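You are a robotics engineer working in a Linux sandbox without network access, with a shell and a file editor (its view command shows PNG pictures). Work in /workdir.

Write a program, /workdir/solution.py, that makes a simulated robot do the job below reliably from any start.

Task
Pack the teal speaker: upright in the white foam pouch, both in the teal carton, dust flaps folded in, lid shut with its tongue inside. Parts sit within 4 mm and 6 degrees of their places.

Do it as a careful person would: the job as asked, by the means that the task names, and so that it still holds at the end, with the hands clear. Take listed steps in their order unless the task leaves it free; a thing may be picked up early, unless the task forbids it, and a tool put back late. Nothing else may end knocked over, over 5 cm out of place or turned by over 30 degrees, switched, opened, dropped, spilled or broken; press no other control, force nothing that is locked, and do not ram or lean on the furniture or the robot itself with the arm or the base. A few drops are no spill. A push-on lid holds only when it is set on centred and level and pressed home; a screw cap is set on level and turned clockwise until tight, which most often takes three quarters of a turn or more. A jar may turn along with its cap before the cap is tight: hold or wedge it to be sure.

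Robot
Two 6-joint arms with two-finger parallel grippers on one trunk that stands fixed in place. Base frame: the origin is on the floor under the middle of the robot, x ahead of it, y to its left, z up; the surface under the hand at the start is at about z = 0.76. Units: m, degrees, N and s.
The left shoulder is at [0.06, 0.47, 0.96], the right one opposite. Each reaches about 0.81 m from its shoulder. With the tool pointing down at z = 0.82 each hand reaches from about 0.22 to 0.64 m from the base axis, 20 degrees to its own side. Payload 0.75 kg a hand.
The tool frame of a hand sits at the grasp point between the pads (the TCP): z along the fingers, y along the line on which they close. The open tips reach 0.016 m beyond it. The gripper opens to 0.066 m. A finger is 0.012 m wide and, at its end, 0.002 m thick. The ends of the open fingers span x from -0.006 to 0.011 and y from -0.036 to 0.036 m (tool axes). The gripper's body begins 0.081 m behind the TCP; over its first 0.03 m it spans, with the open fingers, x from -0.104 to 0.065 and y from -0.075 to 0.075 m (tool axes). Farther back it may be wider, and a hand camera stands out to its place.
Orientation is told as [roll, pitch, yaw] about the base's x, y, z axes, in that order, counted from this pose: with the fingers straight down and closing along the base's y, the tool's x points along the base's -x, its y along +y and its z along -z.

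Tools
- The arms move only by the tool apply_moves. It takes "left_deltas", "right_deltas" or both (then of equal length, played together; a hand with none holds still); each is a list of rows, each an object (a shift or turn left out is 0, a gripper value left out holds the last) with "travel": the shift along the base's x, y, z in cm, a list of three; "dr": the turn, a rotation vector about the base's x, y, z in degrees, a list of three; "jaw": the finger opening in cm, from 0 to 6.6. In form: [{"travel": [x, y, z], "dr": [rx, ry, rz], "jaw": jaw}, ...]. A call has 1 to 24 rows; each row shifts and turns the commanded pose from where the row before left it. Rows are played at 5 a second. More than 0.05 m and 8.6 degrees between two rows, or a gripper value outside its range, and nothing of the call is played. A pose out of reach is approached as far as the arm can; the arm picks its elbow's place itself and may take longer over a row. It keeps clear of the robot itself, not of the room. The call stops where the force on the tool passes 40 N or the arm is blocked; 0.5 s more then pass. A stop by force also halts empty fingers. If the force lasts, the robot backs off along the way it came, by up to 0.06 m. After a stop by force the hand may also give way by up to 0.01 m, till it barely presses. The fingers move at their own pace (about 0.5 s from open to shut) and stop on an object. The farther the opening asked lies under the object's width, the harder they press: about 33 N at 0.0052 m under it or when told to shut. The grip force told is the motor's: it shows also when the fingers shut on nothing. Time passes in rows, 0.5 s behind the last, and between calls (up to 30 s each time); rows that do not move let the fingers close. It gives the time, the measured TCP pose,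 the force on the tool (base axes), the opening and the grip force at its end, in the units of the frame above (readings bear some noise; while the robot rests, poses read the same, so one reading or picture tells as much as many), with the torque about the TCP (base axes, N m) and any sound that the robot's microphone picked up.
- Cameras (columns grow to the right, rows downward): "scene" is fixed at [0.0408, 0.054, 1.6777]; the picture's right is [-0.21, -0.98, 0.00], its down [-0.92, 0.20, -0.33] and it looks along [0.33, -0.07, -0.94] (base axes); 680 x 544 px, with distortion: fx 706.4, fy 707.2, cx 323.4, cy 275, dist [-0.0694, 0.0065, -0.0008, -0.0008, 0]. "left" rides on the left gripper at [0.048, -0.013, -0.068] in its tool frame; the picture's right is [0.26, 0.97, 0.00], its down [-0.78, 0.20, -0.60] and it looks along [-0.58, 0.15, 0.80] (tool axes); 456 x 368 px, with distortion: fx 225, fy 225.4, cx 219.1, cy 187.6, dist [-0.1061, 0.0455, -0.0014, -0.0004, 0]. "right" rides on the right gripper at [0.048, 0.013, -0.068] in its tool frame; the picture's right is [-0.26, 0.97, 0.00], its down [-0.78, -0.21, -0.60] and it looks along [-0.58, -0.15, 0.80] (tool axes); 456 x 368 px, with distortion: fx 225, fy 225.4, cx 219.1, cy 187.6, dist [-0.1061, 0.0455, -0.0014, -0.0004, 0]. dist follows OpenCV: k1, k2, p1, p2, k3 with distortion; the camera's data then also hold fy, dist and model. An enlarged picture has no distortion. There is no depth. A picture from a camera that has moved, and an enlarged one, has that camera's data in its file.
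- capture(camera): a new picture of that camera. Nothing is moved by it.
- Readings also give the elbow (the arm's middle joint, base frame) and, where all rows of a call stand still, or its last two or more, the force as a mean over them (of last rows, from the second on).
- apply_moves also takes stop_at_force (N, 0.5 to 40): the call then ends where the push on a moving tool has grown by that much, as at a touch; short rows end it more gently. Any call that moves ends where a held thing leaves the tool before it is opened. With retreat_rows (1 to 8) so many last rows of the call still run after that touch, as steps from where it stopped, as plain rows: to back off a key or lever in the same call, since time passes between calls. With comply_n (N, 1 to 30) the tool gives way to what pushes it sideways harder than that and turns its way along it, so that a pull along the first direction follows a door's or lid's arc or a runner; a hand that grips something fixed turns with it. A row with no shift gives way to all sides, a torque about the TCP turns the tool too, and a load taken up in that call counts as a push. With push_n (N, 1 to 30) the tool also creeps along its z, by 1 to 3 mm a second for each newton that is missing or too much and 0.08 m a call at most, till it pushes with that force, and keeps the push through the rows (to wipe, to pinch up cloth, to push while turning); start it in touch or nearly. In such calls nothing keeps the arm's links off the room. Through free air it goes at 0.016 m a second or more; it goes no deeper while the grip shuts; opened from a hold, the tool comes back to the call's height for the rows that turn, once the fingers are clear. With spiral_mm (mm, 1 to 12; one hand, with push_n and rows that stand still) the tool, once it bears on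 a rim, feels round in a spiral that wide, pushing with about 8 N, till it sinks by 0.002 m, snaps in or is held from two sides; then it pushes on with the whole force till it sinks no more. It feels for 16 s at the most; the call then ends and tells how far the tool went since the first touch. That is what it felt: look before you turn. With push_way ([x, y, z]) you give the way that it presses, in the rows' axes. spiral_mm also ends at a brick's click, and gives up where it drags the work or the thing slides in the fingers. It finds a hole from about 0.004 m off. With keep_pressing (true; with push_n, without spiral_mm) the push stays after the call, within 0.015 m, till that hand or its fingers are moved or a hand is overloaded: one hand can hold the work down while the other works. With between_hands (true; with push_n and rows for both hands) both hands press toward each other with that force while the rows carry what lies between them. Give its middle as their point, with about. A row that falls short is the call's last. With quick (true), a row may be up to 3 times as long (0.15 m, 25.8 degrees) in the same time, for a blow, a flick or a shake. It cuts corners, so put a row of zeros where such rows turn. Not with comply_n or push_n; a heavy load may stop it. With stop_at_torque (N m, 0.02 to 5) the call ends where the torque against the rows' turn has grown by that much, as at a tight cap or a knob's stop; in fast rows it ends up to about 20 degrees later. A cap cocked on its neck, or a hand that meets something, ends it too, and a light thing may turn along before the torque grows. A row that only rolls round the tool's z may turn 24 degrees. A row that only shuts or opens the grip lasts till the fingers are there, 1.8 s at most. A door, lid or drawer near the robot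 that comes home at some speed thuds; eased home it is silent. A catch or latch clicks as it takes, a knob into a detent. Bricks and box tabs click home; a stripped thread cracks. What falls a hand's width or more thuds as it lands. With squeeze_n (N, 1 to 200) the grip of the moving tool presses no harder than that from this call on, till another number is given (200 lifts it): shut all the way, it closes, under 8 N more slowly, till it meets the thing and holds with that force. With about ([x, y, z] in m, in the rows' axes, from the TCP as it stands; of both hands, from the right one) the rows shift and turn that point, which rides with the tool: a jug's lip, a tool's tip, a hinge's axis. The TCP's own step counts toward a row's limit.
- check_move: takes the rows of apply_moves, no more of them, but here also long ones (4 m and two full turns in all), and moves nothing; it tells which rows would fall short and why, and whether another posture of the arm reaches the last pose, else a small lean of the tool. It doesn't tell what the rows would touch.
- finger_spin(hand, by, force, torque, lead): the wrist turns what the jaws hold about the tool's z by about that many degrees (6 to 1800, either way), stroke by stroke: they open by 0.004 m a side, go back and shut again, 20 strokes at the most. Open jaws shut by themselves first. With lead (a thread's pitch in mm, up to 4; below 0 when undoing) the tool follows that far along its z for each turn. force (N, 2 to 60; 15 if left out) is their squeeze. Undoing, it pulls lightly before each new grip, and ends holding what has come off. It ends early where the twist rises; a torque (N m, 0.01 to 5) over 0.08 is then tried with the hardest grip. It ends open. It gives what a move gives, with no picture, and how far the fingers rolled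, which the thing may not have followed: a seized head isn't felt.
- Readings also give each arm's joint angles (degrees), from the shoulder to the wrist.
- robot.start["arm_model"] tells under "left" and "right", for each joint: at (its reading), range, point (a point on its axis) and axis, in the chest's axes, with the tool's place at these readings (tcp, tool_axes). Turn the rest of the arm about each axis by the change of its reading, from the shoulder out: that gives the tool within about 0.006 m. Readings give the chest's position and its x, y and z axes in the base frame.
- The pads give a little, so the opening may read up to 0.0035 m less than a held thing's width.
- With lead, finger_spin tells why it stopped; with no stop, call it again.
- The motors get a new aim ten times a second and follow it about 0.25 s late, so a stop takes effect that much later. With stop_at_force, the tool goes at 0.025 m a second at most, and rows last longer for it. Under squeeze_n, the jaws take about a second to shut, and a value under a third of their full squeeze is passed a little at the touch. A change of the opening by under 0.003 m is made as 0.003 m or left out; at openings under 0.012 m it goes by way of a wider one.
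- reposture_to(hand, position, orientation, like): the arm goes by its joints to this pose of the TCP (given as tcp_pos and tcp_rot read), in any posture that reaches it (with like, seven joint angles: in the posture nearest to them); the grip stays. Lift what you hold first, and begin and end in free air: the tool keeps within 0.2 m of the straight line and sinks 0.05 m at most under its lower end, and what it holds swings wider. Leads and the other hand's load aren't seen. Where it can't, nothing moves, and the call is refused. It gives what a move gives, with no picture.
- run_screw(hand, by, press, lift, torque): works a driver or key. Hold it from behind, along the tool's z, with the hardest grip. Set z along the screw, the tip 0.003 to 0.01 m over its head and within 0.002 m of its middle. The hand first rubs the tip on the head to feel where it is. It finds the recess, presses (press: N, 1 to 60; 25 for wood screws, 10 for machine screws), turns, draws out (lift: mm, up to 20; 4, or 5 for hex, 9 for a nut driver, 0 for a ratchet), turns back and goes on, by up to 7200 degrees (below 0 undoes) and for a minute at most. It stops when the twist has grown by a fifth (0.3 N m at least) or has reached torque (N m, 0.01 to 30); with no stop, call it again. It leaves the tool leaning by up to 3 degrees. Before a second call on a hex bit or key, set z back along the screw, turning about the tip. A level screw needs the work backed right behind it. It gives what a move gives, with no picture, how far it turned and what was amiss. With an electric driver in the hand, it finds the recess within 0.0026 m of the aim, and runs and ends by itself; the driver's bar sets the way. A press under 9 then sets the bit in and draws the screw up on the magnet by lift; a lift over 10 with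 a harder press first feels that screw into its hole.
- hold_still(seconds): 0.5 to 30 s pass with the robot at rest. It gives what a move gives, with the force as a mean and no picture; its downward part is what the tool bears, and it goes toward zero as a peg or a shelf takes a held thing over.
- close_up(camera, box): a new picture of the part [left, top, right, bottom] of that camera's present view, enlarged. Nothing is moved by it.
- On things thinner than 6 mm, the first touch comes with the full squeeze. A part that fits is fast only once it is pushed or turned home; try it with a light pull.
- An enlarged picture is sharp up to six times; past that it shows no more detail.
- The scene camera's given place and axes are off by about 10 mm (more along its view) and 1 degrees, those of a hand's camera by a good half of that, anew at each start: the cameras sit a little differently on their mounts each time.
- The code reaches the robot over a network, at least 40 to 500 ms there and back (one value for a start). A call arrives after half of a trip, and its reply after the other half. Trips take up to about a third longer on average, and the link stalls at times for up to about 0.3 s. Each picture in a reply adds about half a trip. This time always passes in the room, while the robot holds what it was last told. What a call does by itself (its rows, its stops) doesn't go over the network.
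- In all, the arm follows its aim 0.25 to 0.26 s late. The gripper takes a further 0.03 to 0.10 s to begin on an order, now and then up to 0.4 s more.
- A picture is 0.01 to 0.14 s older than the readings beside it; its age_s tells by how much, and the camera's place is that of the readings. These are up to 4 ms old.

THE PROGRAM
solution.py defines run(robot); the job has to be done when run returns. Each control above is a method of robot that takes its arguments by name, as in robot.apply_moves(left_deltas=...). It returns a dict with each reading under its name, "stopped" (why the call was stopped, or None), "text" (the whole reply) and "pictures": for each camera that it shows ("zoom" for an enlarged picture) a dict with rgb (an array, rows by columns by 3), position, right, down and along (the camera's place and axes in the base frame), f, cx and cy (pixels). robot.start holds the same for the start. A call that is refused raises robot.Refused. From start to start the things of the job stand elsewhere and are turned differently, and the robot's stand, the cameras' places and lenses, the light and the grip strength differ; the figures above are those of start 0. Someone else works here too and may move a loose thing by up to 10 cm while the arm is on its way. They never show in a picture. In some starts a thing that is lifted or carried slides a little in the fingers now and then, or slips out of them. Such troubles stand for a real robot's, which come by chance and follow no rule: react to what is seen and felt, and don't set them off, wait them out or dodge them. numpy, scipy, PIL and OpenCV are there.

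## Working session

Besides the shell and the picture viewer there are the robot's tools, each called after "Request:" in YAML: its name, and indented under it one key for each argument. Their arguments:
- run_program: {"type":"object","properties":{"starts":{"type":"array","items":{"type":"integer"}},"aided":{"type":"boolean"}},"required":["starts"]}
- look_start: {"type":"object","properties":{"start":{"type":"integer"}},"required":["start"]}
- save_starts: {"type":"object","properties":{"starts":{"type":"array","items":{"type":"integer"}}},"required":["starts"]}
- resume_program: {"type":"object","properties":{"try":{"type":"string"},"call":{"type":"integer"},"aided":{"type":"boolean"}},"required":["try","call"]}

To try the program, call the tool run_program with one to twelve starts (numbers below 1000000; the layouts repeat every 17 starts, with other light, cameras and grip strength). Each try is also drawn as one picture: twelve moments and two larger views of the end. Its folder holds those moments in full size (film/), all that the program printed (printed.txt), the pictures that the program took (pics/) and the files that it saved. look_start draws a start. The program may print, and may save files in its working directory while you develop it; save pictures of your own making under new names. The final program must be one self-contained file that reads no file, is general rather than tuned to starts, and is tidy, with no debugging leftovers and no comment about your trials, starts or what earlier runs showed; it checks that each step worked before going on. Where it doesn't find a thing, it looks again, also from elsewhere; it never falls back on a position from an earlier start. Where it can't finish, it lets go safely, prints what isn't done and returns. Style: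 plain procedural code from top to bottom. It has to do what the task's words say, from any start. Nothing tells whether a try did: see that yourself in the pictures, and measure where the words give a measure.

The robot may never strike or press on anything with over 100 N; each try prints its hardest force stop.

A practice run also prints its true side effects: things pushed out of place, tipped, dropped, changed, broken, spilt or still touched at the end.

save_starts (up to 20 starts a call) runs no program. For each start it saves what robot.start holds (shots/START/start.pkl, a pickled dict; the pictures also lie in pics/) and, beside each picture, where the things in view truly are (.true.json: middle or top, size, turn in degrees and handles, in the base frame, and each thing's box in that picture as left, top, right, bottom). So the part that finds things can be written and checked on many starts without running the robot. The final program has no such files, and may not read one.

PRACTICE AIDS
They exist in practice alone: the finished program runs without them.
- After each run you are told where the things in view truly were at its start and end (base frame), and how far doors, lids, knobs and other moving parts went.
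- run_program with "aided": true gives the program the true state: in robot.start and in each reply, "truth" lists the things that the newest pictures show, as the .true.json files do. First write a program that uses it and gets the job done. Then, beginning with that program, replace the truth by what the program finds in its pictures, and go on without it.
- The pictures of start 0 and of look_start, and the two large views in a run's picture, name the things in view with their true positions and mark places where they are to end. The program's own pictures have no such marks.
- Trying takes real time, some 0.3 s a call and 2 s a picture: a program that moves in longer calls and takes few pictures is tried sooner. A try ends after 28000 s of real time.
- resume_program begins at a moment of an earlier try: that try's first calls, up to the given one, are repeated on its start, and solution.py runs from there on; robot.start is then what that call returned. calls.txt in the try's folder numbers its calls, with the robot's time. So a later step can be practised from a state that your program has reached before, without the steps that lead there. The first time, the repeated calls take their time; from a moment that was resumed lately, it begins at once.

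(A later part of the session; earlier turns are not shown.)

```bash
cd /workdir; ls; ls src dev runs; wc -l src/*.py
```

```text
__pycache__
dev
main.py
pics
runs
shots
solution.py
src
start0
dev:
__pycache__
ba.py
build.sh
dbg.py
exp.py
fing.py
fing2.py
kin.py
lib.py
mock.py
mock_sol.py
mont.py
plan_test.py
probe_an.py
sol_fold1.py
t1.py
topview.py
vis.py

runs:
002_start0
003_start16
004_start3
005_start3
006_start0
007_start3
008_start3
009_start3
010_start1
010_start8
011_start1
011_start8
012_start1
012_start5
012_start8
013_start0
013_start1
013_start5
013_start8
014_start5
015_start5
016_start5
017_start5

src:
a_base.py
b_shapes.py
c_vision.py
d_arm.py
e_look.py
f_plan.py
g_carry.py
h_fold.py
z_run.py
   87 src/a_base.py
  105 src/b_shapes.py
  181 src/c_vision.py
  187 src/d_arm.py
  208 src/e_look.py
  132 src/f_plan.py
  143 src/g_carry.py
   44 src/h_fold.py
   63 src/z_run.py
 1150 total
```

```bash
cd /workdir; cat src/a_base.py src/b_shapes.py src/c_vision.py
```

```text
"""Pack the teal speaker into the foam pouch and the teal carton, and shut the carton.

The things are found by fitting their outlines to pictures. Each hand calibrates itself
from its own camera before it touches anything, and every step is checked by a new look.
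Poses are 4x4 matrices, lengths are in metres and angles in radians.
"""
import itertools

import cv2
import numpy as np
from numpy.linalg import inv, norm
from scipy.optimize import least_squares
from scipy.spatial.transform import Rotation

DEG = np.pi / 180
TABLE = 0.76


class Trouble(Exception):
    """A step did not go as meant; the job goes on from a new look at the bench."""


# ---------------------------------------------------------------- geometry

def rx(a):
    c, s = np.cos(a), np.sin(a)
    return np.array([[1, 0, 0], [0, c, -s], [0, s, c]])


def ry(a):
    c, s = np.cos(a), np.sin(a)
    return np.array([[c, 0, s], [0, 1, 0], [-s, 0, c]])


def rz(a):
    c, s = np.cos(a), np.sin(a)
    return np.array([[c, -s, 0], [s, c, 0], [0, 0, 1]])


def frame(R=np.eye(3), p=(0, 0, 0)):
    T = np.eye(4)
    T[:3, :3], T[:3, 3] = R, p
    return T


def shift(x=0, y=0, z=0):
    return frame(p=(x, y, z))


def apply(T, points):
    return np.asarray(points) @ T[:3, :3].T + T[:3, 3]


def unit(v):
    return v / np.maximum(norm(v, axis=-1, keepdims=True), 1e-12)


def turn(vector):
    return Rotation.from_rotvec(vector).as_matrix()


def from_six(x):
    return frame(turn(x[3:]), x[:3])


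def to_six(T):
    return np.r_[T[:3, 3], Rotation.from_matrix(T[:3, :3]).as_rotvec()]


def blend(A, B, u):
    step = to_six(inv(A) @ B)
    return A @ from_six(u * step)


def yaw_of(T):
    return np.arctan2(T[1, 0] - T[0, 1], T[0, 0] + T[1, 1])


def tilt_of(T):
    return np.arccos(np.clip(T[2, 2], -1, 1))


def levelled(T, height):
    """The pose stood upright about the point at that height on its axis."""
    return frame(rz(yaw_of(T)), apply(T, [0, 0, height]) - [0, 0, height])


# ---------------------------------------------------------------- shapes
# A mesh has vertices V, triangles F, their colours C and edges E (two vertices, two
# triangles). A thing's frame lies in the middle of its foot, with x along its length.

NOTHING, DARK, SHADE, WHITE, TEAL = range(5)
HEIGHT = {'speaker': 0.085, 'pouch': 0.090, 'carton': 0.117}
HALF_SIZE = {'speaker': (0.0435, 0.026), 'pouch': (0.0504, 0.031), 'carton': (0.0565, 0.035)}
FLAP_HINGE, FLAP_LENGTH = (0.0555, 0.116), 0.038
LID_HINGE, LID_LENGTH = (-0.034, 0.118), 0.0667
OPEN_FOLDS = np.array([132, 132, 140, 100]) * DEG    # flap at +x, flap at -x, lid, tongue
TIP = np.array([0.0036, 0, 0.016])                   # middle of the fingertips, tool axes
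WIDE = 0.066


def loft(loops, colours, T=np.eye(4)):
    """A closed mesh through loops of points; colours are: first cap, each band, last cap."""
    n, last = len(loops[0]), (len(loops) - 1) * len(loops[0])
    faces = [(0, i + 1, i, colours[0]) for i in range(1, n - 1)]
    faces += [(last, last + i, last + i + 1, colours[-1]) for i in range(1, n - 1)]
    for k, i in itertools.product(range(len(loops) - 1), range(n)):
        a, b = k * n + i, k * n + (i + 1) % n
        faces += [(a, b, b + n, colours[k + 1]), (a, b + n, a + n, colours[k + 1])]
    V, F, C = apply(T, np.concatenate(loops)), np.array(faces)[:, :3], np.array(faces)[:, 3]
    if np.linalg.det(V[F]).sum() < 0:
        F = F[:, ::-1]
    sides = {}
    for f, corners in enumerate(F):
        for i in range(3):
            sides.setdefault(tuple(sorted((corners[i], corners[i - 1]))), []).append(f)
    return dict(V=V, F=F, C=C, E=np.array([ends + tuple(f) for ends, f in sides.items()]))


def join(meshes):
    nv = np.cumsum([0] + [len(m['V']) for m in meshes])
    nf = np.cumsum([0] + [len(m['F']) for m in meshes])
    return dict(V=np.concatenate([m['V'] for m in meshes]),
                C=np.concatenate([m['C'] for m in meshes]),
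                F=np.concatenate([m['F'] + v for m, v in zip(meshes, nv)]),
                E=np.concatenate([m['E'] + [v, v, f, f] for m, v, f in zip(meshes, nv, nf)]))


def moved(mesh, T):
    return dict(mesh, V=apply(T, mesh['V']))


def rect(x0, x1, y0, y1):
    return [(x0, y0), (x1, y0), (x1, y1), (x0, y1)]


def rounded(a, b, r, z, n=4):
    return [(sx * (a - r) + r * np.cos(u + k * np.pi / 2), sy * (b - r) + r * np.sin(u + k * np.pi / 2), z)
            for k, (sx, sy) in enumerate([(1, 1), (-1, 1), (-1, -1), (1, -1)])
            for u in np.linspace(0, np.pi / 2, n)]


def slab(outline, z0, z1, colours, T=np.eye(4)):
    return loft([[(x, y, z) for x, y in outline] for z in (z0, z1)], colours, T)


def speaker_mesh():
    a, b, h, r = HALF_SIZE['speaker'][0], 0.0252, HEIGHT['speaker'], 0.0062
    levels = [(r - r * np.sin(u), r - r * np.cos(u)) for u in np.linspace(0.12, np.pi / 2, 4)]
    levels += [(inset, h - z) for inset, z in levels[::-1]]
    body = loft([rounded(a - i, b - i, r - i, z) for i, z in levels], [TEAL] * 9)
    grille = loft([rounded(0.0392, 0.0378, 0.004, y, 3) for y in (0.023, 0.0268)], [DARK] * 3,
                  frame(rx(np.pi / 2), [0, 0, 0.042]))
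    knob = slab([(0.0104 * np.cos(u) - 0.0121, 0.0104 * np.sin(u)) for u in np.arange(16) * np.pi / 8],
                h, 0.0953, [DARK] * 3)
    key = slab(rect(0.0098, 0.0254, -0.0058, 0.0058), h, 0.0867, [DARK] * 3)
    return join([body, grille, knob, key])


def pouch_mesh():
    (a, b), h, r, w = HALF_SIZE['pouch'], HEIGHT['pouch'], 0.0077, 0.0031
    return loft([rounded(a, b, r, 0), rounded(a, b, r, h), rounded(a - w, b - w, r - w, h),
                 rounded(a - w, b - w, r - w, w)], [WHITE, WHITE, WHITE, SHADE, SHADE])


def carton_mesh(folds=OPEN_FOLDS):
    (a, b), h, w, band, up = HALF_SIZE['carton'], HEIGHT['carton'], 0.0015, 0.096, rx(np.pi / 2)
    parts = [slab(rect(-a, a, -b, b), 0, w, [DARK, DARK, SHADE]),
             slab(rect(-a, a, 0, h), b - w, b, [SHADE, SHADE, WHITE], frame(up)),
             slab(rect(-a, a, 0, band), b - w, b, [SHADE, SHADE, WHITE], frame(rz(np.pi) @ up)),
             slab(rect(-a, a, band, h), b - w, b, [SHADE, SHADE, TEAL], frame(rz(np.pi) @ up))]
    for end, fold in zip((1, -1), folds):
        parts.append(slab(rect(-b, b, 0, FLAP_HINGE[1]), a - w, a + 1e-5, [SHADE, TEAL, TEAL],
                          frame(rz(end * np.pi / 2) @ up)))
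        flap = [(0, -0.033), (-end * FLAP_LENGTH, -0.0297), (-end * FLAP_LENGTH, 0.020), (0, 0.0335)]
        parts.append(slab(flap, -w / 2, w / 2, [WHITE, WHITE, TEAL],
                          frame(ry(end * fold), [end * FLAP_HINGE[0], 0, FLAP_HINGE[1]])))
    lid = frame(rx(folds[2]), [0, *LID_HINGE])
    tongue = [(-0.0545, 0), (0.0545, 0), (0.0545, 0.008), (0.048, 0.016), (-0.048, 0.016), (-0.0545, 0.008)]
    parts.append(slab(rect(-a, a, 0, LID_LENGTH), -w / 2, w / 2, [WHITE, WHITE, TEAL], lid))
    parts.append(slab(tongue, -w / 2, w / 2, [WHITE] * 3, lid @ frame(rx(-folds[3]), [0, LID_LENGTH, 0])))
    return join(parts)


def fingers_mesh(gap):
    sections = [(0.016, rect(-0.0014, 0.0086, -0.0002, 0.0016)),
                (-0.038, rect(-0.0222, 0.018, 0.0059, 0.0291)),
                (-0.060, rect(-0.030, 0.026, 0.008, 0.032))]
    return join([loft([[(x, side * (gap / 2 + y), z) for x, y in outline] for z, outline in sections],
                      [DARK] * 4) for side in (1, -1)])


# ---------------------------------------------------------------- vision
# Poses and meshes in this part are in the camera's frame.

def camera_of(pic):
    x = unit(np.asarray(pic['right']))
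    z = unit(pic['along'] - x * (x @ pic['along']))
    return frame(np.stack([x, np.cross(z, x), z], 1), pic['position'])


def pixels(pic, P):
    z = np.maximum(P[..., 2], 1e-3)
    x, y = P[..., 0] / z, P[..., 1] / z
    if 'dist' in pic:
        k1, k2, p1, p2, k3 = pic['dist']
        r2 = np.minimum(x * x + y * y, 3)
        g = 1 + r2 * (k1 + r2 * (k2 + r2 * k3))
        x, y = (x * g + 2 * p1 * x * y + p2 * (r2 + 2 * x * x),
                y * g + p1 * (r2 + 2 * y * y) + 2 * p2 * x * y)
    return np.stack([pic['f'] * x + pic['cx'], pic.get('fy', pic['f']) * y + pic['cy']], -1)


def in_view(pic, uv, margin=4):
    return ((uv > margin) & (uv < np.array(pic['rgb'].shape[1::-1]) - 1 - margin)).all(-1)


def channels(pic):
    """Whiteness, tealness and log brightness of a picture."""
    if 'channels' not in pic:
        rgb = cv2.GaussianBlur(pic['rgb'].astype(np.float32), (0, 0), 0.8) / 255
        teal = np.clip(rgb[..., 1:].min(2) - rgb[..., 0], 0, 1) * 1.6
        pic['channels'] = np.stack([rgb.min(2), teal, np.log(rgb.mean(2) + 0.1)], -1)
    return pic['channels']


def sample(image, uv):
    rows = np.float32(uv).reshape(-1, uv.shape[-2], 2)
    values = [cv2.remap(image, part, None, cv2.INTER_LINEAR, borderMode=cv2.BORDER_REPLICATE)
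              for part in np.array_split(rows, 1 + len(rows) // 30000)]
    return np.concatenate(values).reshape(uv.shape[:-1] + image.shape[2:])


def first_hit(mesh, rays):
    """How far along each ray the mesh is met (in ray lengths), and its colour there."""
    corners = mesh['V'][mesh['F']]
    volume = np.linalg.det(corners)
    front = volume < 0
    corners = corners[front]
    a, b, c = (np.float32(rays) @ np.float32(np.cross(corners[:, i], corners[:, i - 1]).T) for i in range(3))
    nearness = np.where((a >= 0) & (b >= 0) & (c >= 0), (a + b + c) / -volume[front], 0)
    best = nearness.max(1)
    return 1 / np.maximum(best, 1e-6), np.where(best > 0, mesh['C'][front][nearness.argmax(1)], NOTHING)


def pick_rows(table, keep):
    return {key: column[keep] for key, column in table.items()}


def outline(mesh, T, others=(), step=0.003):
    """The visible edge points P of a mesh at pose T, in the mesh's own frame.

    The normal N points from the colour 'low' to the colour 'high'.
    """
    mesh = moved(mesh, T)
    V, E, C = mesh['V'], mesh['E'], mesh['C']
    front = np.linalg.det(V[mesh['F']]) < 0
    one, two = front[E[:, 2]], front[E[:, 3]]
    E = E[(one != two) | (one & two & (C[E[:, 2]] != C[E[:, 3]]))]
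    start, span = V[E[:, 0]], V[E[:, 1]] - V[E[:, 0]]
    count = np.round(norm(np.cross(unit(start), span), axis=1) / step + 0.15).astype(int)
    k = np.repeat(np.arange(len(E)), count)
    u = (np.concatenate([np.arange(n) for n in count]) + 0.5) / count[k]
    P = start[k] + u[:, None] * span[k]
    N = unit(np.cross(P, span[k]))
    depth, colour = first_hit(join([mesh, *others]), np.concatenate([P + 0.0006 * N, P - 0.0006 * N, P]))
    hidden = (1 - depth.reshape(3, -1)) * norm(P, axis=1)
    a, b, _ = colour.reshape(3, -1)
    keep = (a != b) & (hidden[2] < 0.0015) & (hidden.max(0) < 0.008) & (P[:, 2] > 0.02)
    N = np.where((a > b)[:, None], N, -N)
    return pick_rows(dict(P=apply(inv(T), P), N=N @ T[:3, :3], high=np.maximum(a, b), low=np.minimum(a, b)), keep)


def is_strong(edges):
    """Which edge points have a bright colour against a dark one, or teal against any."""
    return (edges['high'] == TEAL) | ((edges['high'] > DARK) & (edges['low'] <= DARK))


def on_screen(pic, T, edges):
    P = apply(T, edges['P'])
    uv = pixels(pic, P)
    along = unit(pixels(pic, P + 1e-4 * np.cross(unit(P), edges['N'] @ T[:3, :3].T)) - uv)
    return uv, np.stack([along[:, 1], -along[:, 0]], 1)


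def match_edges(pic, T, edges, reach):
    """For each edge point, the picture's edge within reach pixels: its place, normal and weight."""
    uv, n = on_screen(pic, T, edges)
    each = np.arange(len(uv))
    s = np.arange(-int(reach) - 3.0, int(reach) + 4)
    line = uv[:, None] + s[None, :, None] * n[:, None]
    profile = sum(sample(channels(pic), line + k * (n[:, None, ::-1] * [1, -1])) for k in (-1.5, 0, 1.5)) / 3
    kind = np.select([edges['high'] == TEAL, edges['high'] == DARK], [1, 2], 0)
    rise = (profile[:, 2:] - profile[:, :-2])[each, :, kind]
    rise = np.where((kind == 2)[:, None], np.abs(rise), rise)
    peak = (rise[:, 1:-1] >= rise[:, 2:]) & (rise[:, 1:-1] >= rise[:, :-2])
    j = (peak * np.minimum(rise[:, 1:-1], 0.25) * np.exp(-0.7 * (s[2:-2] / reach) ** 2)).argmax(1)
    a, b, c = (rise[each, j + k] for k in range(3))
    offset = s[j + 2] + np.clip(0.5 * (a - c) / np.minimum(a - 2 * b + c, -1e-6), -0.5, 0.5)
    weight = np.clip((b - 0.015) / 0.08, 0, 1) * peak[each, j] * in_view(pic, uv)
    weight *= np.where((edges['high'] == WHITE) & (edges['low'] == SHADE), 0.5, 1)
    return uv + offset[:, None] * n, n, weight


def fit(pic, mesh, T, others, spread, reach=0.008, use=None):
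    """Refine a pose by the picture's edges; spread tells how far it may shift and turn.

    Returns the pose and the share of the visible outline that the picture bears out.
    """
    middle = frame(p=mesh['V'].mean(0))
    before, after, x = T @ middle, inv(middle), np.zeros(6)
    prior = np.diag(np.repeat(spread, 6 // len(spread)) ** -2.0)
    scale = pic['f'] / norm(before[:3, 3])
    for width in np.geomspace(reach, 0.0008, 7):
        width = max(width * scale, 2.5)
        edges = outline(mesh, T, others)
        edges = pick_rows(edges, use(edges) if use else edges['high'] > DARK)
        if len(edges['P']) < 10:
            return T, 0
        goal, n, weight = match_edges(pic, T, edges, width)

        def miss(x):
            return ((pixels(pic, apply(before @ from_six(x) @ after, edges['P'])) - goal) * n).sum(1)

        for part in (0.6, 0.4, 0.3, 0.25):
            r = miss(x)
            J = np.stack([miss(x + 1e-5 * v) - r for v in np.eye(6)], 1) / 1e-5
            w = weight / (1 + (r / (part * width)) ** 2) ** 2 / (0.6 * width) ** 2
            x = x - np.linalg.solve(J.T @ (J * w[:, None]) + prior, J.T @ (w * r) + prior @ x)
        T = before @ from_six(x) @ after
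    counted = in_view(pic, goal) & (True if use else is_strong(edges))
    good = (np.abs(miss(x)) < max(1.5, 0.0008 * scale)) & (weight > 0.2)
    return T, (good & counted).sum() / max(counted.sum(), 30)


def search(pic, mesh, T, shifts, yaws, others=()):
    """The best of the shifts for each yaw about the pose T, as (score, pose), best first."""
    found = []
    for yaw in yaws:
        U = T @ frame(rz(yaw))
        edges = outline(mesh, U, others, step=0.007)
        edges = pick_rows(edges, is_strong(edges))
        if len(edges['P']) < 10:
            continue
        across = on_screen(pic, U, edges)[1] * max(1.5, 0.0025 * pic['f'] / norm(U[:3, 3]))
        uv = pixels(pic, apply(U, edges['P'])[None] + (shifts @ T[:3, :3].T)[:, None])
        rise = sample(channels(pic), uv + across) - sample(channels(pic), uv - across)
        rise = np.where(edges['high'] == TEAL, rise[..., 1], rise[..., 0]) * in_view(pic, uv)
        score = np.clip(rise / 0.25, -1, 1).mean(1)
        found.append((score.max(), T @ frame(rz(yaw), shifts[score.argmax()])))
    return sorted(found, key=lambda entry: -entry[0])


def grid(span, step, axes=2):
    line = np.arange(-span, span + step / 2, step)
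    return np.stack(np.meshgrid(line, line, line if axes == 3 else 0), -1).reshape(-1, 3)


def enlarge(robot, name, lens, points, margin=6):
    """An enlarged picture round some points, or None if they are out of the camera's view."""
    size = np.array(lens['rgb'].shape[1::-1])
    uv = pixels(lens, points)
    low, high = np.maximum(uv.min(0) - margin, 0), np.minimum(uv.max(0) + margin, size)
    if (high - low).min() < 20:
        return None
    return robot.close_up(camera=name, box=[int(v) for v in (*low, *high)])['pictures']['zoom']


def padded(mesh, pad):
    """The corners of a box round the mesh."""
    return np.array(list(itertools.product(*zip(mesh['V'].min(0) - pad, mesh['V'].max(0) + pad))))
```

```bash
cd /workdir; cat src/d_arm.py src/e_look.py
```

```text
# ---------------------------------------------------------------- arms
# The joints' readings are off by constant angles ('offset'), and the camera sits off its
# given place ('mount'). Both are found from pictures. 'hand' poses are true ones.

DOWN = np.diag([-1.0, 1.0, -1.0])
TOOL_AXES = ry(-np.pi / 2) @ DOWN
PLAY = np.array([0.30, 0.80, 0.42, 0.09, 0.12, 0.26]) * DEG    # half the friction's dead band
LOWEST = np.array([-170, -100, 26, -170, 15, -171]) * DEG
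HIGHEST = np.array([170, 66, 165, 170, 122, 171]) * DEG
OVER_ALL = 0.20                                                 # a height over all things


def forward(arm, q):
    upper, fore, tool, crank = arm['links']
    R = rz(q[0]) @ ry(q[1] + q[2] - np.pi / 2)
    wrist = arm['shoulder'] + (rz(q[0]) @ ry(q[1] + crank))[:, 2] * upper + R[:, 0] * fore
    R = R @ rx(q[3]) @ ry(q[4]) @ rx(q[5]) @ TOOL_AXES
    return frame(R, wrist + tool * R[:, 2])


def inverse(arm, T):
    """The joint angles for a tool pose; out of reach, the arm comes out stretched."""
    upper, fore, tool, crank = arm['links']
    w = T[:3, 3] - tool * T[:3, 2] - arm['shoulder']
    d = min(norm(w), upper + fore - 1e-6)
    waist = np.arctan2(w[1], w[0])
    lift = np.arctan2(norm(w[:2]), w[2]) - np.arccos((upper**2 + d * d - fore**2) / (2 * upper * d)) - crank
    elbow = np.arccos((d * d - upper**2 - fore**2) / (2 * upper * fore)) + crank
    M = (rz(waist) @ ry(lift + elbow - np.pi / 2)).T @ T[:3, :3] @ TOOL_AXES.T
    return np.array([waist, lift, elbow, np.arctan2(M[1, 0], -M[2, 0]), np.arccos(np.clip(M[0, 0], -1, 1)),
                     np.arctan2(M[0, 1], M[0, 2])])


def tool_read(reply, side):
    R = Rotation.from_euler('xyz', reply[side + '_tcp_rot'], degrees=True).as_matrix()
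    return frame(R @ DOWN, reply[side + '_tcp_pos'])


def new_arm(robot, side):
    model, chest = robot.start['arm_model'][side], np.array(robot.start['chest position'])
    shoulder, elbow, wrist = (np.array(model['point'][i]) for i in (1, 3, 5))
    crank = np.arctan2(norm((elbow - shoulder)[:2]) * np.sign((elbow - shoulder)[:2] @ (wrist - shoulder)[:2]),
                       (elbow - shoulder)[2]) - model['at'][1] * DEG
    tool, lens = tool_read(robot.start, side), robot.start['pictures'][side]
    given = inv(tool) @ camera_of(lens)
    arm = dict(robot=robot, side=side, shoulder=np.round(chest + shoulder, 3), lens=lens,
               links=(norm(elbow - shoulder), norm(wrist - elbow), norm(model['tcp'] - wrist), crank),
               given=given, mount=given, offset=np.zeros(6), trim=np.eye(4), views=[], held=None,
               aim=tool, sag=np.zeros(6), gap=robot.start[side + '_grip_width'])
    arm['q'] = inverse(arm, tool)
    return arm


def hand(arm, q=None):
    return forward(arm, (arm['q'] if q is None else q) + arm['offset']) @ arm['trim']


def joints_for(arm, H):
    return inverse(arm, H @ inv(arm['trim'])) - arm['offset']


def reaches(arm, H, spare=0):
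    q = joints_for(arm, H)
    return bool((q > LOWEST + spare).all() and (q < HIGHEST - spare).all())


def drive(arm, path, jaw=None, touching=False, rest=0, **options):
    """Play a path of joint angles, then so many rows of rest.

    The command leads each moving joint by its friction, and by the sag that earlier moves showed.
    """
    side, start = arm['side'], arm['q']
    rows, aim, expected, way = [], arm['aim'], start, np.zeros(6)
    for q in path:
        gone = q - expected
        way = np.sign(gone) * ((np.abs(gone) > 0.05 * DEG) | (gone * way > 0))
        last, aim, expected = aim, forward(arm, q + arm['sag'] + way * PLAY), expected + np.abs(way) * gone
        step = to_six(inv(last) @ aim)
        count = int(max(norm(step[:3]) / 0.048, norm(step[3:]) / (8.4 * DEG))) + 1
        travel, spin = last[:3, :3] @ step[:3] * 100 / count, last[:3, :3] @ step[3:] / DEG / count
        rows += [dict(travel=travel.tolist(), dr=spin.tolist()) for _ in range(count)]
    rows += [{} for _ in range(rest if rows else max(rest, 1))]
    if jaw is not None:
        rows[0]['jaw'] = jaw * 100
    for first in range(0, len(rows), 24):
        reply = arm['robot'].apply_moves(**{side + '_deltas': rows[first:first + 24]}, **options)
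        if reply['stopped']:
            break
    tool = tool_read(reply, side)
    arm.update(q=inverse(arm, tool), gap=reply[side + '_grip_width'], aim=tool if reply['stopped'] else aim)
    if reply['stopped']:
        raise Trouble('the %s arm was stopped: %s' % (side, reply['stopped']))
    if not touching:
        trust = np.interp(np.abs(expected - start).max(), [2 * DEG, 20 * DEG], [0.5, 0.9])
        arm['sag'] = np.clip(arm['sag'] + trust * (expected - arm['q']), -3 * DEG, 3 * DEG)
    return reply


def eased(count):
    """Shares of a way that begin and end gently."""
    speed = np.minimum(1, np.minimum(np.arange(1, count + 3), np.arange(count + 2, 0, -1)) / 3)
    return np.cumsum(speed) / speed.sum()


def line_to(arm, H, step, start=None):
    """Joint angles along a straight line to the pose H, with the wrist kept within its range."""
    qa = arm['q'] if start is None else joints_for(arm, start)
    qb = joints_for(arm, H)
    A, B = hand(arm, np.r_[qa[:5], 0]), hand(arm, np.r_[qb[:5], 0])
    length = max(norm(B[:3, 3] - A[:3, 3]) / step, np.abs(qb - qa).max() / (250 * DEG * step))
    path = []
    for u in eased(int(length) + 1) if length > 0.05 else ():
        spin = (1 - u) * qa[5] + u * qb[5]
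        q = joints_for(arm, blend(A, B, u))
        path.append(np.r_[q[:5], spin + q[5]])
    return path


def move(arm, poses, step=0.03, **options):
    """Go in straight lines through some poses."""
    path = []
    for start, H in zip([None, *poses], poses):
        path += line_to(arm, H, step, start)
    return drive(arm, path, **options)


def settle(arm, H, point, within=0.0008, below=0.005):
    """Correct by the readings till that point of the hand is in its place.

    Small misses are left to the wrist, whose joints have the least friction.
    """
    for _ in range(6):
        now = hand(arm)
        miss, twist = apply(H, point) - apply(now, point), yaw_of(H @ inv(now))
        wrist = apply(now, [0, 0, -arm['links'][2]])
        lever = apply(now, point) - wrist
        swing = turn(np.cross(lever, miss * [1, 1, 0]) / (lever @ lever) - twist * unit(lever))
        goal = frame(swing, wrist) @ frame(p=-wrist) @ now
        if not -0.002 < miss[2] < below or tilt_of(H @ inv(goal)) > 1.2 * DEG:
            goal = shift(z=-np.clip(miss[2], 0, below) * (miss[2] < below)) @ H
        elif norm(miss[:2]) < within and abs(twist) < 0.5 * DEG:
            break
        drive(arm, [joints_for(arm, goal)], rest=1)


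def set_jaw(arm, gap, **options):
    return drive(arm, [], jaw=gap, touching=True, rest=2, **options)


def leaned(arm, H, point, most, spare=0):
    """The pose leaned about a point of the hand as little as the arm's reach needs, or None."""
    pivot = apply(H, point)
    axis = unit(np.cross(pivot - arm['shoulder'], [0, 0, 1]))
    for lean in np.linspace(0, most, int(most / (1.5 * DEG)) + 2):
        pose = frame(turn(lean * axis), pivot) @ frame(p=-pivot) @ H
        if joints_for(arm, pose)[2] > LOWEST[2] + spare:
            return pose if reaches(arm, pose, spare) else None
    return None


def within_reach(arm, H, point, most):
    pose = leaned(arm, H, point, most)
    if pose is None:
        raise Trouble('the %s arm does not reach its work' % arm['side'])
    return pose


def lowest_point(arm):
    """The foot of what the hand holds, or else its fingertips."""
    return arm['hold'][:3, 3] if arm['held'] else TIP


def lifted(arm, H, height):
    """The pose raised till its lowest point is that high over the bench."""
    point = lowest_point(arm)
    H = shift(z=max(0, TABLE + height - apply(H, point)[2])) @ H
    pose = leaned(arm, H, point, 40 * DEG)
    return H if pose is None else pose


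def park(arm):
    """Take the hand out of the way and out of the scene camera's view of the work."""
    H = frame(DOWN, [0.30, 0.50 * np.sign(arm['shoulder'][1]), 1.05])
    if norm(hand(arm)[:3, 3] - H[:3, 3]) > 0.03:
        move(arm, [lifted(arm, hand(arm), OVER_ALL), H], step=0.045, jaw=None if arm['held'] else WIDE)


# ---------------------------------------------------------------- finding the things

def new_things():
    meshes = dict(speaker=speaker_mesh(), pouch=pouch_mesh(), carton=carton_mesh())
    things = {name: dict(name=name, pose=None, touches=0, contents=[]) for name in meshes}
    for name, mesh in meshes.items():
        shape(things[name], mesh)
    things['carton']['folds'] = OPEN_FOLDS.copy()
    return things


def shape(thing, shell):
    """Give a thing its mesh, with what it holds, and points along its edges to keep clear of."""
    ends = shell['V'][shell['E'][:, :2]]
    points = np.concatenate([ends[:, 0] + u * (ends[:, 1] - ends[:, 0]) for u in np.linspace(0, 1, 12)])
    points = points[np.unique(np.round(points / 0.008), axis=0, return_index=True)[1]]
    thing.update(shell=shell, mesh=join([shell, *thing['contents']]), points=points)


def meshes_of(things, view, but=()):
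    """The meshes of the things with a known place, as seen from a camera at that pose."""
    return [moved(thing['mesh'], inv(view) @ thing['pose']) for thing in things.values()
            if thing['pose'] is not None and thing['name'] not in but]


def find_in_scene(robot, pic, thing):
    """Search the bench for a thing in the scene camera's picture; returns its pose or None."""
    view, mesh, top = camera_of(pic), thing['mesh'], HEIGHT[thing['name']]
    white, teal = channels(pic)[..., 0] > 0.45, channels(pic)[..., 1] > 0.3
    share = cv2.blur(np.float32(teal if thing['name'] == 'speaker' else white | teal), (9, 9))
    shifts, found = grid(0.04, 0.004), []
    yaws = np.arange(0, 360 if thing['name'] == 'carton' else 180, 9) * DEG
    for x, y in itertools.product(np.arange(0.25, 0.58, 0.08), np.arange(-0.32, 0.33, 0.08)):
        T = inv(view) @ shift(x, y, TABLE)
        uv = pixels(pic, apply(T, shifts + [0, 0, top]))
        likely = (sample(share, uv[None])[0] > 0.3) & in_view(pic, uv)
        if likely.any():
            found += search(pic, mesh, T, shifts[likely], yaws)[:1]
    for score, T in sorted(found, key=lambda entry: -entry[0])[:3]:
        near = enlarge(robot, 'scene', pic, apply(T, padded(mesh, 0.012)))
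        flips = (0,) if thing['name'] == 'carton' else (0, np.pi)
        T, quality = max((fit(near, mesh, T @ frame(rz(flip)), (), (0.02, 0.02)) for flip in flips),
                         key=lambda entry: entry[1])
        if quality > 0.55 and tilt_of(view @ T) < 8 * DEG:
            ray = apply(view @ T, [0, 0, top]) - view[:3, 3]
            place = view[:3, 3] + ray * (TABLE + top - view[2, 3]) / ray[2]
            return frame(rz(yaw_of(view @ T)), place - [0, 0, top])
    return None


def work_area(pic, things):
    """The corners of the patch of bench from its near edge to the farthest of the things."""
    feet = np.concatenate([apply(thing['pose'], rounded(*HALF_SIZE[name], 0, 0))
                           for name, thing in things.items() if thing['pose'] is not None])
    low, high = feet.min(0)[:2], feet.max(0)[:2]
    x, y = np.meshgrid(low[0] - np.arange(-0.02, 0.2, 0.002), np.arange(low[1] - 0.05, high[1] + 0.05, 0.004))
    points = apply(inv(camera_of(pic)), np.stack([x, y, np.full_like(x, TABLE)], -1))
    red = sample(cv2.GaussianBlur(np.float32(pic['rgb'][..., 0]), (0, 0), 0.8), pixels(pic, points))
    other = np.abs(np.log((red + 10) / (np.quantile(red[:, :10], 0.3) + 10))) > 0.45
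    edges = x[0, np.c_[other[:, :-1], np.ones(len(x))].argmax(1)][~other[:, :8].any(1)]
    low[0] = min(low[0], np.median(edges) + 0.03) if len(edges) > 10 else low[0]
    return low - [0, 0.02], high + [0, 0.02]


def find_fingers(arm):
    """Find where the camera sits on the hand from the outline of the open fingers."""
    mesh, T = fingers_mesh(arm['gap']), inv(arm['given'])
    pic = arm['robot'].close_up(camera=arm['side'], box=[0, 0, *arm['lens']['rgb'].shape[1::-1]])['pictures']['zoom']

    def near_tips(edges):
        return edges['P'][:, 2] > -0.025

    edges = outline(mesh, T, step=0.002)
    edges = pick_rows(edges, near_tips(edges))
    smooth = cv2.GaussianBlur(channels(pic)[..., 2], (0, 0), 1.2)
    slopes = np.stack([cv2.Sobel(smooth, cv2.CV_32F, 1, 0), cv2.Sobel(smooth, cv2.CV_32F, 0, 1)], -1) / 4
    shifts = grid(0.018, 0.001, axes=3)
    scores = []
    for some in np.array_split(shifts, 20):
        slope = sample(slopes, pixels(pic, apply(T, edges['P'])[None] + some[:, None]))
        across = np.abs((slope * on_screen(pic, T, edges)[1]).sum(-1))
        scores.append(np.minimum(across * (across / (norm(slope, axis=-1) + 1e-6)) ** 4, 0.06).mean(1))
    T = frame(p=shifts[np.concatenate(scores).argmax()]) @ T
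    T, quality = fit(pic, mesh, T, (), (0.01, 0.006), 0.0015, near_tips)
    return inv(T), quality


def calibrate(arm):
    """Find the joints' offsets: things stand upright on the bench and stay put between views."""
    def misses(x):
        trim, out, last = from_six(x[6:]), [x / np.repeat([1.5 * DEG, 0.001, 0.5 * DEG], [6, 3, 3])], {}
        for key, q, seen in arm['views']:
            T = forward(arm, q + x[:6]) @ trim @ arm['mount'] @ seen
            out += [T[:2, 2] / (0.35 * DEG), [(T[2, 3] - TABLE - HEIGHT[key[0]]) / 0.003]]
            if key in last:
                out.append(to_six(inv(last[key]) @ T)[[0, 1, 2, 5]] / [0.0005, 0.0005, 0.001, 0.2 * DEG])
            last[key] = T
        return np.concatenate(out)

    x = np.r_[arm['offset'], to_six(arm['trim'])]
    for scale in (8, 1.5):
        x = least_squares(misses, x, loss='cauchy', f_scale=scale, x_scale=0.01, max_nfev=15).x
    arm['offset'], arm['trim'] = x[:6], from_six(x[6:])


def hand_picture(arm, points):
    """An enlarged picture from the hand's camera round some points in the base frame."""
    pic = enlarge(arm['robot'], arm['side'], arm['lens'], apply(inv(hand(arm) @ arm['mount']), points))
    if pic is None:
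        raise Trouble('the %s hand does not see its work' % arm['side'])
    arm['q'] = inverse(arm, camera_of(pic) @ inv(arm['given']))
    return pic, hand(arm) @ arm['mount']


def in_hand(arm):
    """The meshes of the fingers and of what they hold, in the camera's frame."""
    meshes = [fingers_mesh(arm['gap'])]
    if arm['held']:
        meshes.append(moved(arm['held']['mesh'], arm['hold']))
    return [moved(mesh, inv(arm['mount'])) for mesh in meshes]


def look(arm, things, name, doubt=0.015):
    """Measure a standing thing with the hand's camera; doubt is how far off it may be.

    Returns the picture and the thing's pose in the camera's frame.
    """
    thing, top, free = things[name], HEIGHT[name], name != 'speaker' and not arm['held']
    spread = (0.03, 0.1) if free else (0.03, 0.03, 0.001, 0.003, 0.003, 0.1)
    for doubt in (doubt, 0.07):
        pic, view = hand_picture(arm, apply(thing['pose'], padded(thing['mesh'], doubt)))
        others = in_hand(arm) + meshes_of(things, view, but=[name])
        yaws = np.linspace(-1, 1, 5) * min(300 * doubt, 10) * DEG
        found = search(pic, thing['mesh'], inv(view) @ thing['pose'], grid(doubt, 0.002), yaws, others)
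        T, quality = fit(pic, thing['mesh'], found[0][1], others, spread) if found else (None, 0)
        if quality > 0.65 and tilt_of(view @ T) < 10 * DEG:
            break
    else:
        raise Trouble('the %s is not where it was seen before' % name)
    if free:
        arm['views'].append(((name, thing['touches']), arm['q'], T @ shift(z=top)))
        calibrate(arm)
    thing['pose'] = levelled(hand(arm) @ arm['mount'] @ T, top)
    return pic, T


def bearing(arm, point):
    return np.arctan2(point[1] - arm['shoulder'][1], point[0] - arm['shoulder'][0])


def viewpoint(arm, thing, yaw, distance, lean=0):
    """A pose from which the hand's camera sees a thing's top past the fingertips, or None."""
    target = apply(thing['pose'], [0, 0, HEIGHT[thing['name']]])
    sight = distance * unit(np.array([-0.25, 0, 1])) + arm['mount'][:3, 3]
    sight += np.array([-0.03, 0, 0.04]) * (thing['name'] == 'carton')
    for lean in np.arange(lean, 50 * DEG, 3 * DEG):
        R = turn(-lean * rz(bearing(arm, target))[:, 1]) @ rz(yaw) @ DOWN
        H = frame(R, target - R @ sight)
        H = shift(z=max(0, TABLE + OVER_ALL - apply(H, TIP)[2])) @ H
        if reaches(arm, H, spare=8 * DEG):
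            return H
    return None


def view_from_above(arm, things, name, yaw=None, doubt=0.02):
    """Move the empty hand over a thing, turned to about that yaw, and look at it."""
    yaw = yaw_of(hand(arm) @ frame(DOWN)) if yaw is None else yaw
    for yaw in (yaw, bearing(arm, things[name]['pose'][:3, 3])):
        H = viewpoint(arm, things[name], yaw, 0.19)
        if H is not None:
            move(arm, [lifted(arm, hand(arm), OVER_ALL), H], step=0.04, jaw=WIDE)
            return look(arm, things, name, doubt)
    raise Trouble('the %s arm cannot look at the %s' % (arm['side'], name))


def is_ready(arm):
    return len(arm['views']) >= 5


def get_ready(arm, things, name):
    """Calibrate an arm by looking at a thing from several sides."""
    mounts = [find_fingers(arm)]
    for swing, distance, lean in ((0, 0.23, 8), (-80, 0.19, 0), (-20, 0.27, 28), (80, 0.19, 0), (20, 0.18, 0)):
        yaw = bearing(arm, things[name]['pose'][:3, 3]) + swing * DEG
        H = viewpoint(arm, things[name], yaw, distance, lean * DEG)
        if H is None:
            continue
        move(arm, [H], step=0.04)
        if len(mounts) < 3:
            mounts.append(find_fingers(arm))
            arm['mount'] = max(mounts, key=lambda entry: entry[1])[0]
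        look(arm, things, name, doubt=0.06 if not arm['views'] else 0.025)


def survey(robot, arms, things):
    """Find every thing that no hand holds with the scene camera; returns its picture."""
    for arm in arms:
        park(arm)
    pic = robot.capture(camera='scene')['pictures']['scene']
    for name, thing in things.items():
        if all(arm['held'] is not thing for arm in arms):
            thing['pose'] = find_in_scene(robot, pic, thing)
            thing['touches'] += 1
            if thing['pose'] is None:
                raise Trouble('the %s is not in sight' % name)
    return pic
```

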